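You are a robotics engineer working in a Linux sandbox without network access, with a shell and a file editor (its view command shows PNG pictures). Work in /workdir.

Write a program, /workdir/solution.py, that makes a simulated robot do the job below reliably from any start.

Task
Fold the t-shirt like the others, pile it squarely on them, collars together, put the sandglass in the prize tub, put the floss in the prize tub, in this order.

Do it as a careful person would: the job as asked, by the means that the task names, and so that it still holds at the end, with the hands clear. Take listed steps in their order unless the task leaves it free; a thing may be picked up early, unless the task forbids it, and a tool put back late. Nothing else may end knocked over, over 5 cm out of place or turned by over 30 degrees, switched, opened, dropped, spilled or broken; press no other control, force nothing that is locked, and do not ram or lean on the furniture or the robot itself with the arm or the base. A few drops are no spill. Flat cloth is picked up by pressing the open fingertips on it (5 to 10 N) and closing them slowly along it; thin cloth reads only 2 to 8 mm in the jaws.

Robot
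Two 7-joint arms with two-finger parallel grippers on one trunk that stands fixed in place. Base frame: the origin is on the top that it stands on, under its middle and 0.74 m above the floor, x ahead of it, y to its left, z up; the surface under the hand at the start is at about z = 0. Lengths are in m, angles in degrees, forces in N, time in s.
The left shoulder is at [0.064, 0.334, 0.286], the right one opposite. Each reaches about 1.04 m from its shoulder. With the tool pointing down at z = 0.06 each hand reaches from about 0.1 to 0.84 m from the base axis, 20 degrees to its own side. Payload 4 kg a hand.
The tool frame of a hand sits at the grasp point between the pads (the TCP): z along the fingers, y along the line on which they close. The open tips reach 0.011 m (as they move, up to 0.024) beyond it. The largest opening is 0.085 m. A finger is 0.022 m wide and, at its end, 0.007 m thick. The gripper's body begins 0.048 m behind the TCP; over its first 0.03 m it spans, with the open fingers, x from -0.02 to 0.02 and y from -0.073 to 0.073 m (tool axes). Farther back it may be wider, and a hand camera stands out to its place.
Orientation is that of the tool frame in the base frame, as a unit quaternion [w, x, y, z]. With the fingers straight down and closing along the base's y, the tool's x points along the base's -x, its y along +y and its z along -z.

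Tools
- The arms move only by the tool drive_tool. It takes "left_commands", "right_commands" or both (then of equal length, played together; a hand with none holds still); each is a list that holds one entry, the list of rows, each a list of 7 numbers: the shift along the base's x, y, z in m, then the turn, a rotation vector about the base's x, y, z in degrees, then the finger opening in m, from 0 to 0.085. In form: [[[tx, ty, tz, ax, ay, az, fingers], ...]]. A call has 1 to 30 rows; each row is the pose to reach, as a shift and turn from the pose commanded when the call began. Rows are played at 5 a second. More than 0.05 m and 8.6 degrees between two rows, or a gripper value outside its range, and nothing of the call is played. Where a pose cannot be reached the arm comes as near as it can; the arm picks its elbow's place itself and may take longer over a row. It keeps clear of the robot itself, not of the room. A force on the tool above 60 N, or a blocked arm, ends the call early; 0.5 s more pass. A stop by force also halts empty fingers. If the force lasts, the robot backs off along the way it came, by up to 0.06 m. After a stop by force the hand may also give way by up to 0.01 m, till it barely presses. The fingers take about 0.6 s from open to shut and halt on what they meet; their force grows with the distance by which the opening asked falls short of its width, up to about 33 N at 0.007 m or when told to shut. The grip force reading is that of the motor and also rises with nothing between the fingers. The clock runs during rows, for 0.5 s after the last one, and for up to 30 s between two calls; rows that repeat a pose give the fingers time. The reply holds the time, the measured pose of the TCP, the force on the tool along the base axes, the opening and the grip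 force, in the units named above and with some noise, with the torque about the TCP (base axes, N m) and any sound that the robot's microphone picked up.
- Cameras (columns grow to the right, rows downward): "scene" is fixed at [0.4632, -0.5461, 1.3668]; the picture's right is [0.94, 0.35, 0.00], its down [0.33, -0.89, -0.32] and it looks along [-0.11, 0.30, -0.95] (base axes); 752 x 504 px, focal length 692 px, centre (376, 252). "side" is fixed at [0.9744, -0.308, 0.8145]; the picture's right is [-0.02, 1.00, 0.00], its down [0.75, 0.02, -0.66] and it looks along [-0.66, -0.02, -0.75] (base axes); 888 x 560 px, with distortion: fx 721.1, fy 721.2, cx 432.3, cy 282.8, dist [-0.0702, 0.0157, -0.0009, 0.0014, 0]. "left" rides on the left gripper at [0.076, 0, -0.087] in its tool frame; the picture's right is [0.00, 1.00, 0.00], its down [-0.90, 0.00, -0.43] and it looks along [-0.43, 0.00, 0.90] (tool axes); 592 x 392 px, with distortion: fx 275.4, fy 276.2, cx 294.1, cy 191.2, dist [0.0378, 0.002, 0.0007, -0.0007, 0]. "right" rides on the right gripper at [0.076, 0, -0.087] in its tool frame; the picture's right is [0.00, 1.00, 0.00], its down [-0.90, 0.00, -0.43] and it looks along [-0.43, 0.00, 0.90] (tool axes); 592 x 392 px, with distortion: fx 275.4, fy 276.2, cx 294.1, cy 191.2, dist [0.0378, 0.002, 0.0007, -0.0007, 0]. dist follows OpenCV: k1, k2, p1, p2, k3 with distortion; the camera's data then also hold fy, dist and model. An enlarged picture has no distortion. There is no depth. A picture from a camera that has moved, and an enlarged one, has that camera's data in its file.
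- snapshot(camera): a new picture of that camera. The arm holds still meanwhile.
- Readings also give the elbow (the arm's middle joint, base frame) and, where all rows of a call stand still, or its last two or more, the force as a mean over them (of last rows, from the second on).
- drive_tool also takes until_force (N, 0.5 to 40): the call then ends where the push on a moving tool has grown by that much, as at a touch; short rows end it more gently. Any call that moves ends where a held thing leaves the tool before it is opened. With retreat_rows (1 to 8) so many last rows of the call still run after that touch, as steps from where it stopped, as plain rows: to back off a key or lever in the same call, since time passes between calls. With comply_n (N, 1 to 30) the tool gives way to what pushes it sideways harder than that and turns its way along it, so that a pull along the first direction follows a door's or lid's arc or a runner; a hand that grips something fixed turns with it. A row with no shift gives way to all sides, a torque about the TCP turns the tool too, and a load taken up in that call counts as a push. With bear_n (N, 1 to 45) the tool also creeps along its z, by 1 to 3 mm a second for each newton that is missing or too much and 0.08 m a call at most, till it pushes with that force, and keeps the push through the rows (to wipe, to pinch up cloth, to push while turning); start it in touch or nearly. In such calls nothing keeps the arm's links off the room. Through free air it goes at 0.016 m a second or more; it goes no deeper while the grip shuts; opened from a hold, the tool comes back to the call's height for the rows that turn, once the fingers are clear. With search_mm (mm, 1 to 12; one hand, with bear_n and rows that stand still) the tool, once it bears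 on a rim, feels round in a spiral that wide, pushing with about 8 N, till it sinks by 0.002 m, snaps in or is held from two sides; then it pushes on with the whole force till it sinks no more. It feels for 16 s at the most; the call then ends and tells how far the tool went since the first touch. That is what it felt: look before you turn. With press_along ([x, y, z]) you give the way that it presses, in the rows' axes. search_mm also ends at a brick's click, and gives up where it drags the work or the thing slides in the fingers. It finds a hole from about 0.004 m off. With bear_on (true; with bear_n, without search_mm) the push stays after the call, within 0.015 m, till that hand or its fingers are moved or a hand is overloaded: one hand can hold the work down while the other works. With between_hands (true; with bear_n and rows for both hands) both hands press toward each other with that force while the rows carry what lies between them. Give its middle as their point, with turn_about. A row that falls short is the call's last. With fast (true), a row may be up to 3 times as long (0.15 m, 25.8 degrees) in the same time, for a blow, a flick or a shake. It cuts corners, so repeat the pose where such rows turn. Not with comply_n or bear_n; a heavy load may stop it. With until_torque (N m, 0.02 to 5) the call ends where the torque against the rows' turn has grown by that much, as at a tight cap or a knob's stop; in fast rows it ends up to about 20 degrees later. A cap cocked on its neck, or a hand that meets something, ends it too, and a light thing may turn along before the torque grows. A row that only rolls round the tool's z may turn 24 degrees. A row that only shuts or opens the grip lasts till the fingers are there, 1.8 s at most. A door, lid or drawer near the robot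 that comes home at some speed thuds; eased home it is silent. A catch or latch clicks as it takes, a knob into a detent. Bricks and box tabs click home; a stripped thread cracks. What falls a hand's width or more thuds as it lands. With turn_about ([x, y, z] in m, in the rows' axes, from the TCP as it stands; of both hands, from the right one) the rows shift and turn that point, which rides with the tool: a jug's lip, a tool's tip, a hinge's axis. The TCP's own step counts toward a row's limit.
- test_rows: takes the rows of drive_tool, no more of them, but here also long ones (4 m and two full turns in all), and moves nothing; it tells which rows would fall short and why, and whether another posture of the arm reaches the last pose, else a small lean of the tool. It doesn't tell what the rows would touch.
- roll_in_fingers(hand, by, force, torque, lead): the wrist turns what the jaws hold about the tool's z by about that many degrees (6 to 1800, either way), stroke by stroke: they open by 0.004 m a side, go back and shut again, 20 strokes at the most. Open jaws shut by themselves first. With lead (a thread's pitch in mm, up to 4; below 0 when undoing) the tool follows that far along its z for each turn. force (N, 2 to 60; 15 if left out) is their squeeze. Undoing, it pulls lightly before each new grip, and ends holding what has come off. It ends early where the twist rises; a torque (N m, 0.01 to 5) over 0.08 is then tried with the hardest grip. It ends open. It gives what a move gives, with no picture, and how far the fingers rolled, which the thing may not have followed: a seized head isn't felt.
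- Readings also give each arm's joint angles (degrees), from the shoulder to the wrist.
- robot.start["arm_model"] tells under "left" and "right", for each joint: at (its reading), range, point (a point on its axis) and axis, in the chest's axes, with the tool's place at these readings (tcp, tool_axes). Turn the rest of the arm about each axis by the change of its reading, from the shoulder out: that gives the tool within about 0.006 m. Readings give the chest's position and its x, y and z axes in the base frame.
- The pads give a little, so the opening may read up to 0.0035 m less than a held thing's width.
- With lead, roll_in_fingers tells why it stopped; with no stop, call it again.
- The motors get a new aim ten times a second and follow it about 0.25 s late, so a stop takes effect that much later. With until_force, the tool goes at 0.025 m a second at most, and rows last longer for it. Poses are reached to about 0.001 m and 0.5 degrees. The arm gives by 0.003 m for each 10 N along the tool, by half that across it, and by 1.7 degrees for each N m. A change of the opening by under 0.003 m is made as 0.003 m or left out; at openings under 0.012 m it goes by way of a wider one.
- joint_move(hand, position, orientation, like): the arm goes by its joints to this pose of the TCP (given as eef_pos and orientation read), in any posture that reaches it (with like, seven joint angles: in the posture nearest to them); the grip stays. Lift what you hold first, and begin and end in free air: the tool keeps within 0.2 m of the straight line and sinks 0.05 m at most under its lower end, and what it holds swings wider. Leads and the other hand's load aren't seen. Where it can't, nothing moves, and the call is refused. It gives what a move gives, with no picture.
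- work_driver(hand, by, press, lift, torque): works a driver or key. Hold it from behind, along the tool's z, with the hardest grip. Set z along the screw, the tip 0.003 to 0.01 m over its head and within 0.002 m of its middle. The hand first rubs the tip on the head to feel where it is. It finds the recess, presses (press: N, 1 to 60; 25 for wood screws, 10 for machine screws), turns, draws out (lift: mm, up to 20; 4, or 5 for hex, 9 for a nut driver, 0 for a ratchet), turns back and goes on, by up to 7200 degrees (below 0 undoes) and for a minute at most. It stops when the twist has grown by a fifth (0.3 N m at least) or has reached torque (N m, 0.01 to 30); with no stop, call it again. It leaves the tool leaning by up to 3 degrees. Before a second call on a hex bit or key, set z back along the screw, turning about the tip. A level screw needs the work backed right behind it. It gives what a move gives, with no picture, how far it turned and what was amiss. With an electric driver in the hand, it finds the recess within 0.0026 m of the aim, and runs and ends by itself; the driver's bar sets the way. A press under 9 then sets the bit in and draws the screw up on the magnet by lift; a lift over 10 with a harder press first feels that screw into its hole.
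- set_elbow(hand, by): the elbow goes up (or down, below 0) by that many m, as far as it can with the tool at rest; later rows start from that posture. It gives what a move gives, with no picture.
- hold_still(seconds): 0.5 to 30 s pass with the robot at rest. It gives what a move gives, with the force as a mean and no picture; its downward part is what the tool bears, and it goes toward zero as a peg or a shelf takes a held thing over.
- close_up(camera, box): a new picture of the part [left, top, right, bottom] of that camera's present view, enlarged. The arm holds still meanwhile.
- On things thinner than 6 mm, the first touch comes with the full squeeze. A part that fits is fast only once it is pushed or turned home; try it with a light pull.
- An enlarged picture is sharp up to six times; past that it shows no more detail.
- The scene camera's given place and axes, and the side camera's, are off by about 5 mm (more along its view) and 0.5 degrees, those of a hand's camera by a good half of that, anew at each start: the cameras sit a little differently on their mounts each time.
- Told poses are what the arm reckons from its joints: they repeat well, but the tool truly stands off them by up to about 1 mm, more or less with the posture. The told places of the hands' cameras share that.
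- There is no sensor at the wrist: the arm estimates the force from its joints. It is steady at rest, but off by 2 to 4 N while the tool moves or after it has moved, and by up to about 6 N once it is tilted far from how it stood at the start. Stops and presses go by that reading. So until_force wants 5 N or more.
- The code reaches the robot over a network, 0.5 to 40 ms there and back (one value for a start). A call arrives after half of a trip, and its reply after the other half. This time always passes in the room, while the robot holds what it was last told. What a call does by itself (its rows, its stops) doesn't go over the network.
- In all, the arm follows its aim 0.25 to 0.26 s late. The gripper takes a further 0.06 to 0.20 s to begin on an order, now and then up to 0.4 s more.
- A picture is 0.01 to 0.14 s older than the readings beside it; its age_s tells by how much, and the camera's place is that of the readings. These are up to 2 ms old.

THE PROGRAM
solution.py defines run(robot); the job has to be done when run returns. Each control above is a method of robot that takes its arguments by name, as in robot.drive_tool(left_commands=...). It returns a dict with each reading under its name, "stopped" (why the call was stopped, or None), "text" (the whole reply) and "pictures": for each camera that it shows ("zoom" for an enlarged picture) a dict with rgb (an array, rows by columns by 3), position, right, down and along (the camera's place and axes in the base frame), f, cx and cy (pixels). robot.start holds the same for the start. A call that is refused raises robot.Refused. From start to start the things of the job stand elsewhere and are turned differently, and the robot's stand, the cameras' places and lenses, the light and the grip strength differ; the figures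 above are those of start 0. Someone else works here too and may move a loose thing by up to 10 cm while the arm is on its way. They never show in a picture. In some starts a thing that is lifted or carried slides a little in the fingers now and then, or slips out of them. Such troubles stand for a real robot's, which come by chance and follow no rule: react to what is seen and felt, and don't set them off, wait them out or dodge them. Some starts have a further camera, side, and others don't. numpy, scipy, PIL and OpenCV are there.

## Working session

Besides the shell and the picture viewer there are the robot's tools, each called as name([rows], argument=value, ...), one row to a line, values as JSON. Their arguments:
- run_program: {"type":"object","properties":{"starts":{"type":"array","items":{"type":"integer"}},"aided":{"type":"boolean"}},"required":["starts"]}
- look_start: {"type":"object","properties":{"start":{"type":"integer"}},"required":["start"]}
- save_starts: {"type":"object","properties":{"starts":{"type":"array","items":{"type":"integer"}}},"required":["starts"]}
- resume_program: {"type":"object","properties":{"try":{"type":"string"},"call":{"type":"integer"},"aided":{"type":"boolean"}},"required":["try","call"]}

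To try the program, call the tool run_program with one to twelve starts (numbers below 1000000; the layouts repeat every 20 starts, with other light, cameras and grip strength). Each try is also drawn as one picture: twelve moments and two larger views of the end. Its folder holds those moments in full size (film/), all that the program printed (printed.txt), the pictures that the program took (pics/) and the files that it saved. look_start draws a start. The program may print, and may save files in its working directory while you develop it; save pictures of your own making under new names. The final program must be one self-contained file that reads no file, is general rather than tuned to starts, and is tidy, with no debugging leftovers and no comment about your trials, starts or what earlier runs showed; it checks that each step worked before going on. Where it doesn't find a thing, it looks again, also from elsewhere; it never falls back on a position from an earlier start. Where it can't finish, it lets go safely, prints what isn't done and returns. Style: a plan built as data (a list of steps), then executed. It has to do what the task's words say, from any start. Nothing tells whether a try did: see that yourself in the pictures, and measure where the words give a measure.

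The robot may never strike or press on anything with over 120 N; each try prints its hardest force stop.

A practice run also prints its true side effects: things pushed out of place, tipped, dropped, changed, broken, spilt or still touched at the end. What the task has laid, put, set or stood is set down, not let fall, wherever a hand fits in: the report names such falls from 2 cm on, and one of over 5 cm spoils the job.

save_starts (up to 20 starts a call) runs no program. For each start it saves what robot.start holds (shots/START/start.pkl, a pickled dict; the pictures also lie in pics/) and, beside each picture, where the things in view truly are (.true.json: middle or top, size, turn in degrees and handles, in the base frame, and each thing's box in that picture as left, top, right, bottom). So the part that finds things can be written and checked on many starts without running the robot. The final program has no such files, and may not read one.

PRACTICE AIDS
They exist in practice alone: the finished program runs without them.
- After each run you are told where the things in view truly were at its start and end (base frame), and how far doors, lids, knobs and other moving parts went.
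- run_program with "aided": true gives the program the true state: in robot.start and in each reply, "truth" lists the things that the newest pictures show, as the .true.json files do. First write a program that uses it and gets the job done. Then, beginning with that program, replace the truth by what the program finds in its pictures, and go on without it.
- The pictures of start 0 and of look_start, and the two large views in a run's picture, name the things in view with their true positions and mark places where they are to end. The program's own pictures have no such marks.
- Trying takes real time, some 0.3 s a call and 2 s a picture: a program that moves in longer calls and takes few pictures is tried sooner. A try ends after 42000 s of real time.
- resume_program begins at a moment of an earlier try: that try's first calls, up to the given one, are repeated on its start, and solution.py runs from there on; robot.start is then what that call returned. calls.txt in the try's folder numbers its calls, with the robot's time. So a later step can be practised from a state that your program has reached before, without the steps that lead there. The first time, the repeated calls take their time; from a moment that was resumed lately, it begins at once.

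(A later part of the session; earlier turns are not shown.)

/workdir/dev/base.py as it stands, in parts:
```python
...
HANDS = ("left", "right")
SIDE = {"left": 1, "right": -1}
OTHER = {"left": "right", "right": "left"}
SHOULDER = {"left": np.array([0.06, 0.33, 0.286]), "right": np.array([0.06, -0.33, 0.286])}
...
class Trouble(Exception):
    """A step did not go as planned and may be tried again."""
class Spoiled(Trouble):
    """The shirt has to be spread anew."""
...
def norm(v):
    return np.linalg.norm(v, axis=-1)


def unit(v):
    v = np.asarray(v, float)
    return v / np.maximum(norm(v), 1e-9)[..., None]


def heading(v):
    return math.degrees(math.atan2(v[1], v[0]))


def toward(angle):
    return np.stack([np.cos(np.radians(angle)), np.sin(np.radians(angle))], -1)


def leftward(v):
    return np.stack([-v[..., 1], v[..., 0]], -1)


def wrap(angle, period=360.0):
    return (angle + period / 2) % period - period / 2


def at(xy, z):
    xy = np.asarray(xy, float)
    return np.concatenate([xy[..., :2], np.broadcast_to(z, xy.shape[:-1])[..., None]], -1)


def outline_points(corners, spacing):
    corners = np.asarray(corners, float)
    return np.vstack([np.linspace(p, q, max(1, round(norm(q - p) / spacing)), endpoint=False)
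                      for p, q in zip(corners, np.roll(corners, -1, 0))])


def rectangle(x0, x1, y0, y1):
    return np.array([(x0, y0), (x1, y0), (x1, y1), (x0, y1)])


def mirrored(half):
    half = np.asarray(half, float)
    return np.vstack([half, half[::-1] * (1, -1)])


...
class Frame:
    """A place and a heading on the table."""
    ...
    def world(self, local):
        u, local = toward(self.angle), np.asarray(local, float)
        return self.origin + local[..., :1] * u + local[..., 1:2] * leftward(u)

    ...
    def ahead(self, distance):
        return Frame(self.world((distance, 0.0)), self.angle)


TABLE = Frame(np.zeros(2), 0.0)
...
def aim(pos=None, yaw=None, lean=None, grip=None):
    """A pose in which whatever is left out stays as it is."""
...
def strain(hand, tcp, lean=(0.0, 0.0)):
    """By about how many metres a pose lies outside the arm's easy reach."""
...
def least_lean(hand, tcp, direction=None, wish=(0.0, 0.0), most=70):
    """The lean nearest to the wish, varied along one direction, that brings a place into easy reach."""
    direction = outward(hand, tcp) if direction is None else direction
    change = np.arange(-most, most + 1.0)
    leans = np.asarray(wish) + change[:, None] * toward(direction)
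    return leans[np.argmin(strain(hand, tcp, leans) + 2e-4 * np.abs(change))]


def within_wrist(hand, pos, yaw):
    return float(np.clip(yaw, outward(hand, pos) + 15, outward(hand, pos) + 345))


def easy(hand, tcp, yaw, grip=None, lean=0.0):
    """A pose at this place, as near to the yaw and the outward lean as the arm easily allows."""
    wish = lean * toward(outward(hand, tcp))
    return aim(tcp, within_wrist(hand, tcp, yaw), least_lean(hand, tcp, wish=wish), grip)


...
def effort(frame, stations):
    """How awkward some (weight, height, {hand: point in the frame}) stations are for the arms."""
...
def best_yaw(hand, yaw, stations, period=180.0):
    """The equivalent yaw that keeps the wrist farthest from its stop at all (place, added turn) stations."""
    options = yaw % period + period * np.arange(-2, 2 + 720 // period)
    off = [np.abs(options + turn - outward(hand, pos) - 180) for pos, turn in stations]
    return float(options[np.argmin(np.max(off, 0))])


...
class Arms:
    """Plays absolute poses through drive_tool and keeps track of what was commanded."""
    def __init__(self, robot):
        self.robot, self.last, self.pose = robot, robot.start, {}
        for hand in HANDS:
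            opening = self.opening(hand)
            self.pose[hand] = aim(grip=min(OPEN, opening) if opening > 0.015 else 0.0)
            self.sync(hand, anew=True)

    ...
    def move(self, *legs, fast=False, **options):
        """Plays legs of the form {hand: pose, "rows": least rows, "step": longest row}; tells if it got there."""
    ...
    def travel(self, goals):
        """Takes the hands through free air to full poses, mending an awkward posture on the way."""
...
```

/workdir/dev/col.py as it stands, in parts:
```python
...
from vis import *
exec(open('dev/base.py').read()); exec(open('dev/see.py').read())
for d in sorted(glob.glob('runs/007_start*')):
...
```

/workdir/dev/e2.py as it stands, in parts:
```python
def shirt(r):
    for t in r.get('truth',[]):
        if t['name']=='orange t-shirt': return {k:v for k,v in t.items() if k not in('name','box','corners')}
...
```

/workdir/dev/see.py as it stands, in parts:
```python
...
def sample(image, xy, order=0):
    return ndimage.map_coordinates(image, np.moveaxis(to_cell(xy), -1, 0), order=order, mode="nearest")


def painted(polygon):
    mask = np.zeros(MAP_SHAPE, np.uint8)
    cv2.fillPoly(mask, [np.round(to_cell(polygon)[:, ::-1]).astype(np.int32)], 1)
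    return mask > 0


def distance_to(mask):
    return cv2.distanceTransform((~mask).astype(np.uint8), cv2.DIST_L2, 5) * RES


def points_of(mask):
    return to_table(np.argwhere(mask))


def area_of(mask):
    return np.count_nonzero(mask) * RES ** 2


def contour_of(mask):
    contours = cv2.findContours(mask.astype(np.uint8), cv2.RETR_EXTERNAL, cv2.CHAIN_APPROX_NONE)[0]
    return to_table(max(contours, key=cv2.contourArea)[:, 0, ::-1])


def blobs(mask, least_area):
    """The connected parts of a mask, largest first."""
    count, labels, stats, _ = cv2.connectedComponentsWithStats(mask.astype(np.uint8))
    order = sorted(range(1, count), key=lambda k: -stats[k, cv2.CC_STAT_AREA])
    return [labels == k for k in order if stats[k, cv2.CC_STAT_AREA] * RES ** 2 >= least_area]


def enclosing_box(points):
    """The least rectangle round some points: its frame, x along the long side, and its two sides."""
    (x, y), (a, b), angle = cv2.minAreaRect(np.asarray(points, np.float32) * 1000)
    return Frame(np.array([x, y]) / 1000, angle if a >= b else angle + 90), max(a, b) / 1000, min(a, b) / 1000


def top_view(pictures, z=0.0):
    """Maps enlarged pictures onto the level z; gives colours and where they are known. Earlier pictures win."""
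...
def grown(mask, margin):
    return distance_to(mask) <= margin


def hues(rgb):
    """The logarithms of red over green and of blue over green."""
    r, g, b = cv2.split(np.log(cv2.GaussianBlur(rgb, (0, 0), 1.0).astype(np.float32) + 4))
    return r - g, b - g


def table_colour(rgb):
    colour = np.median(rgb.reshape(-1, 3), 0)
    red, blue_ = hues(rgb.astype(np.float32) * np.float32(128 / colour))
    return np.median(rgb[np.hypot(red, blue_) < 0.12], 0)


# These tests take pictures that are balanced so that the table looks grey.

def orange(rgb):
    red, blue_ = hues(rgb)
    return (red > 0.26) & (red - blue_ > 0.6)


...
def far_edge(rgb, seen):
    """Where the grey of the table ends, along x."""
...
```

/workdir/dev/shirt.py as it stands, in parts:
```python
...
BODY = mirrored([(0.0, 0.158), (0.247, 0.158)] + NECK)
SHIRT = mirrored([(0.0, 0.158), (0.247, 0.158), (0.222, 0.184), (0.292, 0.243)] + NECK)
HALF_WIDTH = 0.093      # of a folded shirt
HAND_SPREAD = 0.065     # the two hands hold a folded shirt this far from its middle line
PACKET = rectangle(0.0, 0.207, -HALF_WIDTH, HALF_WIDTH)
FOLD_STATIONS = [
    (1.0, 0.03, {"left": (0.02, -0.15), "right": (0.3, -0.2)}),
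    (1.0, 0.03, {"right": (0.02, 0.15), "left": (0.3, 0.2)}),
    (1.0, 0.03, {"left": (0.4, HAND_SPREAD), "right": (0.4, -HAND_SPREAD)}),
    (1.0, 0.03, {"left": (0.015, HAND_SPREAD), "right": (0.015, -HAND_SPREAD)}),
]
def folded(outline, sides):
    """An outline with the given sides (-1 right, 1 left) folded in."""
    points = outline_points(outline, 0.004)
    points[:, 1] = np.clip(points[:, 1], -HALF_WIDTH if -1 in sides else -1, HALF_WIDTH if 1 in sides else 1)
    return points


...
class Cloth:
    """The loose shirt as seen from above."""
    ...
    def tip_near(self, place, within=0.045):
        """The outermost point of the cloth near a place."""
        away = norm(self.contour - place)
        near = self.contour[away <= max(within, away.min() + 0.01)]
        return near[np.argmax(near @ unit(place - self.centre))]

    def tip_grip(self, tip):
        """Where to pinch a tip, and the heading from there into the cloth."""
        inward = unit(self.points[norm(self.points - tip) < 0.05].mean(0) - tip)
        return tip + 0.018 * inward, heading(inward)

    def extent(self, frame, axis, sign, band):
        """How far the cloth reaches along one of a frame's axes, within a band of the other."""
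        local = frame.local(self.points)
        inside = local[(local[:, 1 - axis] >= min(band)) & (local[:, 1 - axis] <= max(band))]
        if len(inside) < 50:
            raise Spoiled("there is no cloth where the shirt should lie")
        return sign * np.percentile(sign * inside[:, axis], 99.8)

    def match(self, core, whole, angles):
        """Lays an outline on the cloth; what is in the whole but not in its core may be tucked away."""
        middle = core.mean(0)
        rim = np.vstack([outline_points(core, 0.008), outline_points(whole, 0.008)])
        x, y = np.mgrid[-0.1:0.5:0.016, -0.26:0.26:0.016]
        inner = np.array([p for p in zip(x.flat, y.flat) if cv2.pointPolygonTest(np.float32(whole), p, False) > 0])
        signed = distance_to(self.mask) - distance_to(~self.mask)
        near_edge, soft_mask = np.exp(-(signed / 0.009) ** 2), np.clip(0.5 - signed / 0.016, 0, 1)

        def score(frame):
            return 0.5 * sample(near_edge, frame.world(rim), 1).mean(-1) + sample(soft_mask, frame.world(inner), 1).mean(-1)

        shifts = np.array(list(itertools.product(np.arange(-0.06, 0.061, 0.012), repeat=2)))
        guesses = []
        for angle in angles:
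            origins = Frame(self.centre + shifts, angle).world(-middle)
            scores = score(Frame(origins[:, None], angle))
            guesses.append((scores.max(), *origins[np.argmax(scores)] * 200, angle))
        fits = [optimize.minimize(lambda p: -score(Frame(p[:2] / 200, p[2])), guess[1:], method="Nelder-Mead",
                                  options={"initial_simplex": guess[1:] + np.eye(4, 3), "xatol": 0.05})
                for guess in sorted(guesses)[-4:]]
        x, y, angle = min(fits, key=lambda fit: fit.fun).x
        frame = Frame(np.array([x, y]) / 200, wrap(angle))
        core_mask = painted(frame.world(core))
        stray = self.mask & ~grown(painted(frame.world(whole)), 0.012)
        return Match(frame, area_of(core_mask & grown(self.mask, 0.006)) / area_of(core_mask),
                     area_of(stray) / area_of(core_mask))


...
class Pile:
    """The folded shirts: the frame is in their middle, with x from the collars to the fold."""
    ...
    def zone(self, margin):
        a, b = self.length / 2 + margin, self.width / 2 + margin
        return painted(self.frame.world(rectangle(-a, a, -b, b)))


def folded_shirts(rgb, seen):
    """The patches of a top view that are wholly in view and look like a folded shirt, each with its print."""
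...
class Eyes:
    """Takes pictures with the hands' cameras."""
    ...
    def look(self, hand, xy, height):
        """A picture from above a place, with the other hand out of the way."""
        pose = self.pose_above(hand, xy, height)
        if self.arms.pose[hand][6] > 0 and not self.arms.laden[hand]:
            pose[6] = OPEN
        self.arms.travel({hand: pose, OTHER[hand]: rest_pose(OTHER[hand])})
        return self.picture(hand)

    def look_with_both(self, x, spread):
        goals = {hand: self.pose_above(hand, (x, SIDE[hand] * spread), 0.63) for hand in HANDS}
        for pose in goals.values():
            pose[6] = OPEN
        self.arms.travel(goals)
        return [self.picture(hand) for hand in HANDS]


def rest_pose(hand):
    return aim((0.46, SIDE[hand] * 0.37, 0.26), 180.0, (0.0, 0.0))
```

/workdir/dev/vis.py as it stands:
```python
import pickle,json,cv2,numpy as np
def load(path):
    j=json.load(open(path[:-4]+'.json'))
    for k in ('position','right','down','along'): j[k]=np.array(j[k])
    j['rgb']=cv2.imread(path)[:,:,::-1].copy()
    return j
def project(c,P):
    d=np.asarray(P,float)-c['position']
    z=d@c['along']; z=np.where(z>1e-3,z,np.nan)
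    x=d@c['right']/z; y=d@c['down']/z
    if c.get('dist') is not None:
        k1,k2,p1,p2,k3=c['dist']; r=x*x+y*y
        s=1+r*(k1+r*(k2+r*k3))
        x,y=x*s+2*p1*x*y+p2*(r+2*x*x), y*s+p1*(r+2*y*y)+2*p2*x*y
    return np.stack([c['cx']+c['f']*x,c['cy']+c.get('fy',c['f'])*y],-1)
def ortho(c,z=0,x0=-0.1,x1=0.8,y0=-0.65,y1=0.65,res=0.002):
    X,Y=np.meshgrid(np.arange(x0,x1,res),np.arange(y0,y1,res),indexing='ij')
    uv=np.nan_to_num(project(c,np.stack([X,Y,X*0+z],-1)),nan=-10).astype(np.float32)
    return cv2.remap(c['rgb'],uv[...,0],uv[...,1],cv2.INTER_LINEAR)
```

View /workdir/v/m.png

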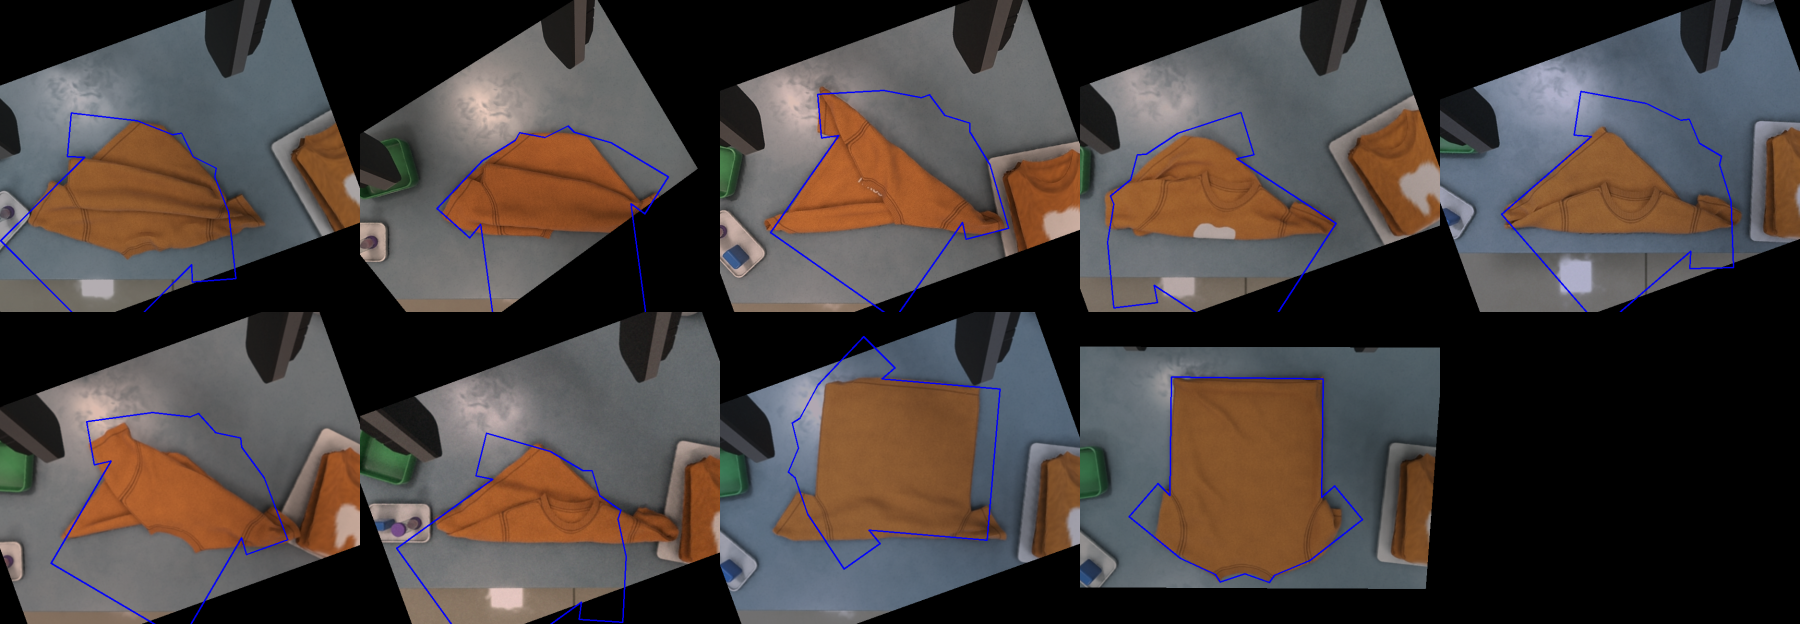

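```bash
cd /workdir; python3 - <<'E'
s=open('dev/see.py').read()
i=s.index('def table_colour'); j=s.index('# These tests take')
s=s[:i]+'''def table_colour(rgb):
    """The colour of the commonest hue in a picture."""
    red, blue_ = hues(rgb)
    counts, reds, blues = np.histogram2d(red.ravel(), blue_.ravel(), 40, [[-0.6, 0.2], [-0.3, 0.5]])
    i, j = np.unravel_index(np.argmax(ndimage.gaussian_filter(counts, 1.0)), counts.shape)
    return np.median(rgb[np.hypot(red - reds[i] - 0.01, blue_ - blues[j] - 0.01) < 0.07], 0)


'''+s[j:]
open('dev/see.py','w').write(s)
s=open('dev/shirt.py').read()
s=s.replace("        middle = core.mean(0)\n","").replace("world(-middle)","world(-inner.mean(0))")
open('dev/shirt.py','w').write(s)
E
python3 dev/t1.py | tail -9 | cut -c1-150
cat > dev/job.py <<'E'

# ---------------------------------------------------------------- handling cloth

HOVER = 0.16            # the height at which empty hands come over their work
ON_CLOTH = 0.029        # the height of the TCP when the fingertips just meet flat cloth
PLACES = np.array(list(itertools.product(np.arange(0.14, 0.72, 0.015), np.arange(-0.39, 0.4, 0.015))))


@dataclass
class Sling:
    """Cloth in one or two hands: a frame between them, and each hand's offset and yaw in that frame."""
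    frame: Frame
    offset: dict
    yaw: dict

    def leg(self, frame, z, lean=0.0, **pace):
        return {hand: easy(hand, at(frame.world(offset), z), frame.angle + self.yaw[hand], lean=lean)
                for hand, offset in self.offset.items()} | pace


def pair_frame(points, left_side):
    """The frame between two hands' points that has the left hand on the given side of its x."""
    across = 90 + wrap(heading(points["left"] - points["right"]) - 90)
    return Frame((points["left"] + points["right"]) / 2, across - 90 * left_side)


def drape(span, depth, width):
    """The room that hanging cloth takes when it is drawn down onto the table."""
    return mirrored([(-0.02, span / 2 + 0.03), (0.7 * depth, width / 2), (depth, min(0.12, width / 2))])


class Job:
    """The robot's knowledge of the table and the skills that the plan's steps call."""

    def __init__(self, robot):
        self.arms = Arms(robot)
        self.eyes = Eyes(robot, self.arms)
        self.room = self.pile = self.shirt = None
        self.places = {}

    # ---- the table

    def survey(self):
        """Finds the things on the table and the free room between them."""
        for x, spread in ((0.44, 0.26), (0.34, 0.34), (0.54, 0.2)):
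            pictures = self.eyes.look_with_both(x, spread)
            rgb, seen = top_view(pictures)
            edge = far_edge(rgb, seen)
            seen &= painted(rectangle(0.1, edge + 0.05, -0.7, 0.7))
            things = {name: blobs(colour(rgb) & seen, least) for name, (colour, least) in SIGNS.items()}
            piles = [mask for mask, _ in folded_shirts(rgb, seen)]
            if all(things.values()) and (piles or self.pile):
                break
        else:
            raise Trouble("not everything on the table can be found")
        self.places.update({name: points_of(found[0]).mean(0) for name, found in things.items()})
        if self.pile is None:
            self.measure_pile(max((points_of(mask).mean(0) for mask in piles), key=lambda xy: xy[1]))
        loose = blobs(orange(rgb) & seen & ~self.pile.zone(0.04), 0.002)
        self.places["shirt"] = points_of(loose[0]).mean(0) if loose else self.pile.frame.origin
        taken = (self.pile.zone(0.015) | things["tub"][0] | grown(things["sandglass"][0] | things["floss"][0], 0.03)
                 | painted(rectangle(edge + 0.03, 0.85, -0.75, 0.75)) | painted(rectangle(0.0, 0.07, -0.75, 0.75)))
        for hand in HANDS:
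            taken |= painted(SHOULDER[hand][:2] + 0.06 * toward(np.arange(0, 360, 30)))
        self.room = distance_to(taken) - distance_to(~taken)

    def pile_view(self, xy, height):
        picture = self.eyes.look("left", xy, height)
        found = folded_shirts(*top_view([picture], 0.05))
        if not found:
            return None
        return picture, min(found, key=lambda shirt: norm(points_of(shirt[0]).mean(0) - xy))

    def measure_pile(self, xy):
        """Measures the pile from above; the first time also its height, from its print seen from two places."""
        for height in (0.5, 0.6, 0.55):
            view = self.pile_view(xy, height)
            middle = points_of(view[1][0]).mean(0) if view else xy
            if view and norm(middle - view[0]["position"][:2]) < 0.06:
                break
            xy = middle
        if view is None:
            raise Trouble("the pile is not in view")
        picture, (mask, tooth) = view
        top = self.pile.top if self.pile else self.pile_height(picture, tooth, middle)
        scale = (picture["position"][2] - top) / (picture["position"][2] - 0.05)
        rescaled = lambda points: picture["position"][:2] + (points - picture["position"][:2]) * scale
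        frame, length, width = enclosing_box(rescaled(contour_of(mask)))
        frame.angle = wrap(frame.angle + 180 * (frame.local(rescaled(points_of(tooth))).mean(0)[0] < 0))
        self.pile = Pile(frame, length, width, top)

    def pile_height(self, picture, tooth, xy):
        other = self.pile_view(xy + (0.0, -0.2), 0.55)
        if other is None:
            raise Trouble("the pile's height cannot be measured")
        rays = [(p["position"], unit(at(points_of(mark).mean(0), 0.05) - p["position"]))
                for p, mark in ((picture, tooth), (other[0], other[1][1]))]
        across = [np.eye(3) - np.outer(ray, ray) for _, ray in rays]
        return np.linalg.solve(sum(across), sum(m @ start for m, (start, _) in zip(across, rays)))[2]

    def see_cloth(self, z=0.005):
        """Looks at the loose shirt, from further places as long as it is not wholly in view."""
        xy, pictures = self.places["shirt"], []
        for _ in range(4):
            xy = np.clip(xy, (0.28, -0.45), (0.6, 0.45))
            pictures.append(self.eyes.look("left" if xy[1] > 0 else "right", xy, 0.63))
            rgb, seen = top_view(pictures, z)
            found = blobs(orange(rgb) & seen & ~self.pile.zone(0.01), 0.01)
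            found = [blob for blob in found if area_of(blob & ~self.pile.zone(0.06)) > 0.003]
            if not found:
                raise Spoiled("the shirt is not where it was left")
            cloth = Cloth(found[0])
            cut = cloth.contour[sample(distance_to(~seen), cloth.contour) < 0.004]
            if not len(cut):
                break
            xy = (cut[np.argmax(norm(cut - xy))] + cloth.centre) / 2
        self.places["shirt"] = (cloth.points.min(0) + cloth.points.max(0)) / 2
        return cloth

    def find_place(self, footprint, stations, angles):
        """The frame in which a footprint has most room and the stations are easiest to reach, with its cost."""
        best, rim = (np.inf, None), outline_points(footprint, 0.03)
        for angle in angles:
            room = sample(self.room, Frame(PLACES[:, None], angle).world(rim)).min(1)
            cost = 2 * np.maximum(0.02 - room, 0) + 0.15 * np.maximum(0.08 - room, 0) + 5e-5 * abs(wrap(angle, 90))
            likely = np.argsort(cost)[:400]
            cost = cost[likely] + effort(Frame(PLACES[likely], angle), stations)
            if cost.min() < best[0]:
                best = cost.min(), Frame(PLACES[likely[np.argmin(cost)]], angle)
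        return best

    # ---- taking cloth up and laying it down

    def pinch(self, grips, opening=0.04, slide=(0.0, 0.0), level=0.0):
        """Pinches cloth at {hand: (point, yaw)}; the hands slide so far while the fingers close."""
        def leg(z):
            return {hand: aim(at(xy, z), yaw, least_lean(hand, at(xy, level + ON_CLOTH), yaw, most=15), opening)
                    for hand, (xy, yaw) in grips.items()}

        if not self.arms.travel({hand: rest_pose(hand) for hand in HANDS} | leg(level + HOVER)):
            raise Trouble("the hands do not get to the cloth")
        self.arms.move(leg(level + 0.06), leg(level + ON_CLOTH), fast=True)
        closing = [{hand: aim(at(xy + np.multiply(slide, 1 - share) + 0.0006 * (-1) ** k, self.arms.pose[hand][2]),
                              grip=share * opening) for hand, (xy, _) in grips.items()}
                   for k, share in enumerate((0.75, 0.5, 0.3, 0.0, 0.0))]
        self.arms.move({hand: aim() for hand in grips} | {"rows": 2}, *closing, bear_n=7)
        self.arms.laden.update({hand: True for hand in grips})
        if len(self.holders()) < len(grips):
            self.release(grips)
            raise Trouble("the fingers missed the cloth")

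    def holders(self):
        return [hand for hand in HANDS if self.arms.laden[hand] and self.arms.opening(hand) > 0.0015]

    def release(self, hands, opening=0.03, back=(0.0, 0.0)):
        clear = {hand: self.arms.pose[hand] for hand in hands}
        clear = {hand: easy(hand, pose[:3] + at(back, 0.12), pose[3], lean=norm(pose[4:6]) * any(back))
                 for hand, pose in clear.items()}
        self.arms.move({hand: aim(grip=opening) for hand in hands}, clear, fast=True)
        self.arms.laden.update({hand: False for hand in hands})

    def carry(self, *legs):
        """Moves held cloth; if it slips from a hand, what is still held is laid down in the open."""
        hands = [hand for hand in HANDS if self.arms.laden[hand]]
        self.arms.move(*legs, fast=True)
        if self.arms.last["stopped"] or self.holders() != hands:
            self.lay_aside()
            raise Spoiled("the shirt slipped or the arms were stopped")

    def lay_aside(self):
        keeper = self.holders()[:1]
        free = [hand for hand in HANDS if self.arms.laden[hand] and hand not in keeper]
        if free:
            self.release(free)
            self.arms.move({hand: rest_pose(hand) for hand in free}, fast=True)
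        for hand in keeper:
            pose = self.arms.pose[hand]
            target = self.place_strand(hand)
            sling = Sling(Frame(pose[:2].copy(), target.angle), {hand: (0.0, 0.0)}, {hand: pose[3] - target.angle})
            self.arms.move(*self.laying(sling, pose[:2], target, 0.49), fast=True)
            self.release(keeper)

    @staticmethod
    def laying(sling, centre, target, depth):
        """The legs that hang cloth up over its centre and draw it down until the hands stand at the target."""
        start, first = sling.frame, target.ahead(depth + 0.045)
        lift = Frame(start.origin + 0.3 * (centre - start.origin), start.angle)
        high = Frame((centre + first.origin) / 2, start.angle + 0.4 * (target.angle - start.angle))
        return [sling.leg(lift, 0.17, step=0.06), sling.leg(high, depth + 0.06, step=0.07),
                sling.leg(first, depth + 0.06, step=0.05), sling.leg(first, depth + 0.055, rows=2),
                sling.leg(target.ahead(0.06), 0.075, step=0.06), sling.leg(target, 0.033, rows=2)]

    def lay(self, cloth, grips, start, target, depth):
        """Pinches at {hand: (point, heading)} and lays the cloth so that the start frame becomes the target."""
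        turn = target.angle - start.angle
        offset = {hand: start.local(xy) for hand, (xy, _) in grips.items()}
        yaws = {hand: best_yaw(hand, way, [(xy, 0), (xy, 0), (target.world(offset[hand]), turn)])
                for hand, (xy, way) in grips.items()}
        self.pinch({hand: (xy, yaws[hand]) for hand, (xy, _) in grips.items()})
        sling = Sling(start, offset, {hand: yaws[hand] - start.angle for hand in grips})
        self.carry(*self.laying(sling, cloth.centre, target, depth))
        self.release(grips, 0.04)
        self.places["shirt"] = target.world((depth / 2, 0.0))
        return {hand: target.world(offset[hand]) for hand in grips}

    # ---- spreading

    def place_strand(self, hand):
        stations = [(0.5, 0.03, {hand: (0.0, 0.0), OTHER[hand]: (0.46, 0.0)}), (0.1, 0.55, {hand: (0.5, 0.0)})]
        return self.find_place(drape(0.02, 0.5, 0.2), stations, -90 * SIDE[hand] + np.arange(-70, 71, 10))[1]

    def lay_by_tip(self, cloth, away_from):
        """Hangs the shirt from its farthest tip and draws it out; the end that trails is then a true corner."""
        tips = cloth.contour[::3]
        reach = {hand: strain(hand, at(tips, ON_CLOTH)) for hand in HANDS}
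        tight = np.maximum(0.05 - sample(self.room, tips), 0)
        tip = tips[np.argmax(norm(tips - away_from) - 2 * tight - 3 * np.minimum(*reach.values()))]
        xy, way = cloth.tip_grip(tip)
        hand = min(HANDS, key=lambda h: strain(h, at(xy, ON_CLOTH)) + 0.01 * abs(xy[1] - 0.33 * SIDE[h]))
        target = self.place_strand(hand)
        start = Frame(xy, target.angle + wrap(way - target.angle))
        return list(self.lay(cloth, {hand: (xy, way)}, start, target, 0.49).values())

    def lay_by_corners(self, cloth, corners, depth, width, next_stations):
        """Lays the shirt from two of its tips; gives where they end, in the same order."""
        grips = [cloth.tip_grip(corner) for corner in corners]
        hands = min(itertools.permutations(HANDS), key=lambda order: effort(
            TABLE, [(1.0, ON_CLOTH, {hand: xy for hand, (xy, _) in zip(order, grips)})])
            + 0.01 * sum(-SIDE[hand] * xy[1] for hand, (xy, _) in zip(order, grips)))
        points = {hand: xy for hand, (xy, _) in zip(hands, grips)}
        span, options = norm(points["left"] - points["right"]), []
        for side in (1, -1):
            held = {hand: np.array([0.0, side * SIDE[hand] * span / 2]) for hand in HANDS}
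            stations = self.laying_stations(held, depth) + next_stations(held, *hands)
            options.append(self.find_place(drape(span, depth, width), stations,
                                           90 - 90 * side + np.arange(-60, 61, 10)) + (side,))
        _, target, side = min(options, key=lambda option: option[0])
        ends = self.lay(cloth, dict(zip(hands, grips)), pair_frame(points, side), target, depth)
        return [ends[hand] for hand in hands]

    @staticmethod
    def laying_stations(held, depth):
        return [(0.3, 0.03, held), (0.08, depth + 0.05, {hand: xy + (depth, 0.0) for hand, xy in held.items()})]

    def lay_by_hem(self, cloth, frame):
        """Lays the shirt face down from its hem's corners: ready to fold, or else turned a quarter toward that."""
        grips = {side: cloth.tip_grip(cloth.tip_near(frame.world((0.0, 0.158 * side)))) for side in (1, -1)}
        face_down = -1 if self.face_up(cloth, frame) else 1
        half, options = norm(grips[1][0] - grips[-1][0]) / 2, []
        for side in (1, -1):
            taken = {hand: grips[face_down * side * SIDE[hand]] for hand in HANDS}
            points = {hand: xy for hand, (xy, _) in taken.items()}
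            held = {hand: np.array([0.012, side * SIDE[hand] * half]) for hand in HANDS}
            swapped = [(1.0, 0.03, {hand: held[OTHER[hand]] for hand in HANDS})]
            stations, angles = (FOLD_STATIONS, range(-40, 41, 5)) if side == 1 else (swapped, (90, 100, 260, 270))
            cost, target = self.find_place(SHIRT, self.laying_stations(held, 0.42) + stations, angles)
            crossing = max(abs(pair_frame(points, 1).angle) - 115, 0) / 100
            cost = 4 * effort(TABLE, [(1.0, ON_CLOTH, points)]) + crossing + 0.15 * (side < 0)
            options.append((cost, taken, pair_frame(points, side), target.ahead(0.012)))
        _, taken, start, target = min(options, key=lambda option: option[0])
        self.lay(cloth, taken, start, target, 0.42)

    @staticmethod
    def face_up(cloth, frame):
        chest = painted(frame.world(rectangle(0.17, 0.37, -0.08, 0.08)))
        return area_of(cloth.print & chest) > 0.0008

    def ready_to_fold(self, cloth, match):
        return (match.cover > 0.975 and match.stray < 0.01 and not self.face_up(cloth, match.frame)
                and abs(match.frame.angle) < 50 and effort(match.frame, FOLD_STATIONS) < 0.12)

    def spread(self):
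        """Unfolds the shirt corner by corner until it lies flat and face down with its hem toward the robot."""
        self.survey()
        ends, by_corners, by_hem = [], 0, 0
        for _ in range(14):
            cloth = self.see_cloth()
            match = cloth.match(BODY, SHIRT, range(0, 360, 6))
            if self.ready_to_fold(cloth, match):
                self.shirt = match.frame
                return
            hem = match.frame.world([(0.0, 0.158), (0.0, -0.158)])
            hem_shows = match.cover > 0.72 and match.stray < 0.08 and all(
                norm(cloth.contour - corner).min() < 0.035 for corner in hem)
            anchor = cloth.tip_near(ends[0]) if ends else cloth.centre
            farthest = cloth.contour[np.argmax(norm(cloth.contour - anchor))]
            if hem_shows and by_hem < 3:
                self.lay_by_hem(cloth, match.frame)
                ends, by_hem = [], by_hem + 1
            elif len(ends) == 2 and by_corners < 3:
                across = leftward(unit(ends[1] - ends[0]))
                apex = cloth.contour[np.argmax(np.abs((cloth.contour - anchor) @ across))]
                ends = self.lay_by_corners(cloth, [anchor, apex], 0.42, 0.48, hem_stations)
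                by_corners += 1
            elif len(ends) == 1 and norm(farthest - anchor) > 0.43:
                ends = self.lay_by_corners(cloth, [anchor, farthest], 0.32, 0.36, apex_stations)
            else:
                ends, by_corners, by_hem = self.lay_by_tip(cloth, anchor), 0, 0
        raise Trouble("the shirt does not come to lie flat")

    # ---- folding

    def see_shirt(self, core, whole, z, least_cover=0.93, most_stray=0.04):
        """Looks at the shirt, which must have the given outline, and updates its frame."""
        cloth = self.see_cloth(z)
        match = cloth.match(core, whole, self.shirt.angle + np.arange(-24, 25, 6))
        if match.cover < least_cover or match.stray > most_stray:
            raise Spoiled("the shirt has not the shape that it should have by now")
        self.shirt = match.frame
        return cloth

    def pinch_edge(self, points, yaws, inward, bite, level=0.0):
        """Pinches an edge with one finger outside it, which sweeps the cloth against the other."""
        opening = bite + 0.012
        grips = {hand: xy + inward * (bite - opening / 2) for hand, xy in points.items()}
        self.pinch({hand: (xy, within_wrist(hand, xy, yaws[hand])) for hand, xy in grips.items()},
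                   opening, inward * opening / 2, level)

    def fold_over(self, starts, ends, yaws, inward, end_height):
        """Takes an edge at the start points and lays it over at the end points, all in the shirt's frame."""
        bite, inward = 0.028, toward(self.shirt.angle + inward)
        yaws = {hand: self.shirt.angle + yaws[hand] for hand in starts}
        self.pinch_edge({hand: self.shirt.world(xy) for hand, xy in starts.items()}, yaws, inward, bite)
        here = {hand: self.arms.pose[hand][:2].copy() for hand in starts}
        there = {hand: self.shirt.world(xy) - inward * bite for hand, xy in ends.items()}
        longest = max(norm(here[hand] - there[hand]) for hand in starts)
        arc = []
        for angle in np.linspace(0, np.pi, max(6, round(longest / 0.03)) + 1)[1:]:
            low, share = ON_CLOTH + (end_height - ON_CLOTH) * angle / np.pi, (1 - np.cos(angle)) / 2
            arc.append({hand: easy(hand, at(here[hand] + (there[hand] - here[hand]) * share,
                                            low + 0.38 * np.sin(angle) * norm(there[hand] - here[hand])), yaws[hand])
                        for hand in starts})
        self.carry(*arc, {hand: aim() for hand in starts})
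        self.release(starts, 0.025)

    def fold_side(self, side, done):
        """Folds one side with its sleeve onto the back; the sides that are done lie folded already."""
        cloth = self.see_shirt(folded(BODY, done), folded(SHIRT, done), 0.005)
        local = self.shirt.local(cloth.contour)
        sleeve = local[(local[:, 0] > 0.27) & (local[:, 0] < 0.36)]
        tip = sleeve[np.argmax(sleeve @ (0.25, side))]
        near, far = HANDS if side < 0 else HANDS[::-1]
        starts = {near: (0.018, cloth.extent(self.shirt, 1, side, (0.01, 0.035))), far: tip - (0.004, 0.006 * side)}
        lines = {near: HALF_WIDTH - 0.007, far: HALF_WIDTH - 0.001}
        ends = {hand: (a, 2 * side * lines[hand] - b) for hand, (a, b) in starts.items()}
        self.fold_over(starts, ends, {near: 180, far: 180}, -90 * side, 0.038)

    def fold_half(self):
        """Folds the collar end over onto the hem, which brings the front of the shirt on top."""
        strip = folded(BODY, (-1, 1))
        cloth = self.see_shirt(strip, strip, 0.01)
        lines = {hand: SIDE[hand] * HAND_SPREAD for hand in HANDS}
        starts = {hand: (cloth.extent(self.shirt, 0, 1, (b, b + 0.01 * SIDE[hand])), b) for hand, b in lines.items()}
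        ends = {hand: (cloth.extent(self.shirt, 0, -1, (b - 0.01, b + 0.01)) + 0.005, b) for hand, b in lines.items()}
        self.fold_over(starts, ends, CAMERAS_APART, 180, 0.04)
        self.places["shirt"] = self.shirt.world((0.1, 0.0))

    def pile_up(self):
        """Lifts the folded shirt by its collar end and draws it down onto the pile, fold first."""
        self.measure_pile(self.pile.frame.origin)
        cloth = self.see_shirt(PACKET, PACKET, 0.015, 0.9, 0.06)
        if area_of(cloth.print) < 0.003:
            raise Spoiled("the print does not show on the folded shirt")
        frame, pile, bite = self.shirt, self.pile, 0.036
        edge = {hand: (cloth.extent(frame, 0, -1, SIDE[hand] * HAND_SPREAD + np.array([-0.01, 0.01])),
                       SIDE[hand] * HAND_SPREAD) for hand in HANDS}
        self.pinch_edge({hand: frame.world(xy) for hand, xy in edge.items()},
                        {hand: frame.angle + CAMERAS_APART[hand] for hand in HANDS}, toward(frame.angle), bite)
        sling = Sling(frame, {hand: np.add(xy, (bite, 0.0)) for hand, xy in edge.items()}, CAMERAS_APART)
        end, top = pile.frame.ahead(-0.134), pile.top
        self.carry(sling.leg(frame.ahead(0.045), 0.13, step=0.05), sling.leg(frame.ahead(0.155), 0.25, step=0.05),
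                   sling.leg(frame.ahead(0.165), top + 0.28, step=0.05),
                   sling.leg(end.ahead(0.225), top + 0.28, step=0.05), sling.leg(end.ahead(0.225), top + 0.275, rows=2),
                   sling.leg(end.ahead(0.215), top + 0.218, step=0.03),
                   sling.leg(end.ahead(0.06), top + 0.088, 15, step=0.03),
                   sling.leg(end, top + 0.036, 25, step=0.03), {hand: aim() for hand in HANDS})
        self.release(HANDS, back=-0.02 * toward(end.angle))
        self.check_pile()

    def check_pile(self):
        picture = self.eyes.look("left", self.pile.frame.origin, 0.5)
        rgb, seen = top_view([picture], self.pile.top + 0.012)
        found = blobs(orange(rgb) & seen & self.pile.zone(0.15), 0.015)
        if not found:
            raise Spoiled("the pile is not in view")
        cloth = Cloth(found[0])
        if area_of(cloth.mask & ~self.pile.zone(0.025)) > 0.0004 or area_of(cloth.print) < 0.003:
            raise Spoiled("the shirt does not lie squarely on the pile")


CAMERAS_APART = {"left": 270.0, "right": 90.0}


def apex_stations(held, keeper, other):
    """After a lay by two far tips, one hand takes its tip again and the other the corner that hung lowest."""
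    return [(0.7, 0.03, {keeper: held[keeper], other: (0.25, 0.0)})]


def hem_stations(held, keeper, other):
    """After a lay by a sleeve and a hem corner, the hem's corners may be needed in either hand."""
    corners = held[other], (0.3, held[other][1] * 1.4)
    return [(0.5, 0.03, dict(zip(order, corners))) for order in itertools.permutations(HANDS)]


SIGNS = {"tub": (green, 0.002), "sandglass": (purple, 0.00012), "floss": (blue, 0.00012)}
E
python3 - <<'E'
s=open('/workdir/dev/base.py').read()
s=s.replace('''        self.robot, self.last, self.pose = robot, robot.start, {}
''','''        self.robot, self.last, self.pose = robot, robot.start, {}
        self.laden = dict.fromkeys(HANDS, False)
''')
open('/workdir/dev/base.py','w').write(s)
s=open('/workdir/dev/shirt.py').read()
s=s.replace("if self.arms.pose[hand][6] > 0 and not self.arms.laden[hand]:","if not self.arms.laden[hand]:")
open('/workdir/dev/shirt.py','w').write(s)
E
```

```text
runs/006_start0/pics/018_zoom.png 0.625 0.006 Frame(origin=array([ 0.42343869, -0.16010533]), angle=np.float64(40.46979780297778)) 0.49
runs/006_start1/pics/018_zoom.png 0.533 0.006 Frame(origin=array([ 0.71293837, -0.1411413 ]), angle=np.float64(134.97933355458986)) 0.48
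runs/006_start2/pics/018_zoom.png 0.476 0.002 Frame(origin=array([ 0.67498514, -0.11537616]), angle=np.float64(144.9641541060555)) 0.41
runs/006_start3/pics/018_zoom.png 0.471 0.004 Frame(origin=array([ 0.44292095, -0.21284112]), angle=np.float64(40.31593368704827)) 0.46
runs/006_start5/pics/018_zoom.png 0.49 0.002 Frame(origin=array([ 0.66565356, -0.11976216]), angle=np.float64(130.96776919588189)) 0.45
runs/006_start6/pics/018_zoom.png 0.501 0.226 Frame(origin=array([0.42445888, 0.26980117]), angle=np.float64(-87.1398258386256)) 0.4
runs/006_start7/pics/018_zoom.png 0.47 0.003 Frame(origin=array([ 0.66095398, -0.09458678]), angle=np.float64(127.31393353797506)) 0.45
runs/006_start8/pics/018_zoom.png 0.846 0.007 Frame(origin=array([0.24066947, 0.03200704]), angle=np.float64(-5.708135148135398)) 0.42
runs/008_start8/pics/031_zoom.png 1.0 0.0 Frame(origin=array([ 0.2374777 , -0.00058453]), angle=np.float64(-0.872607249418138)) 0.48
```

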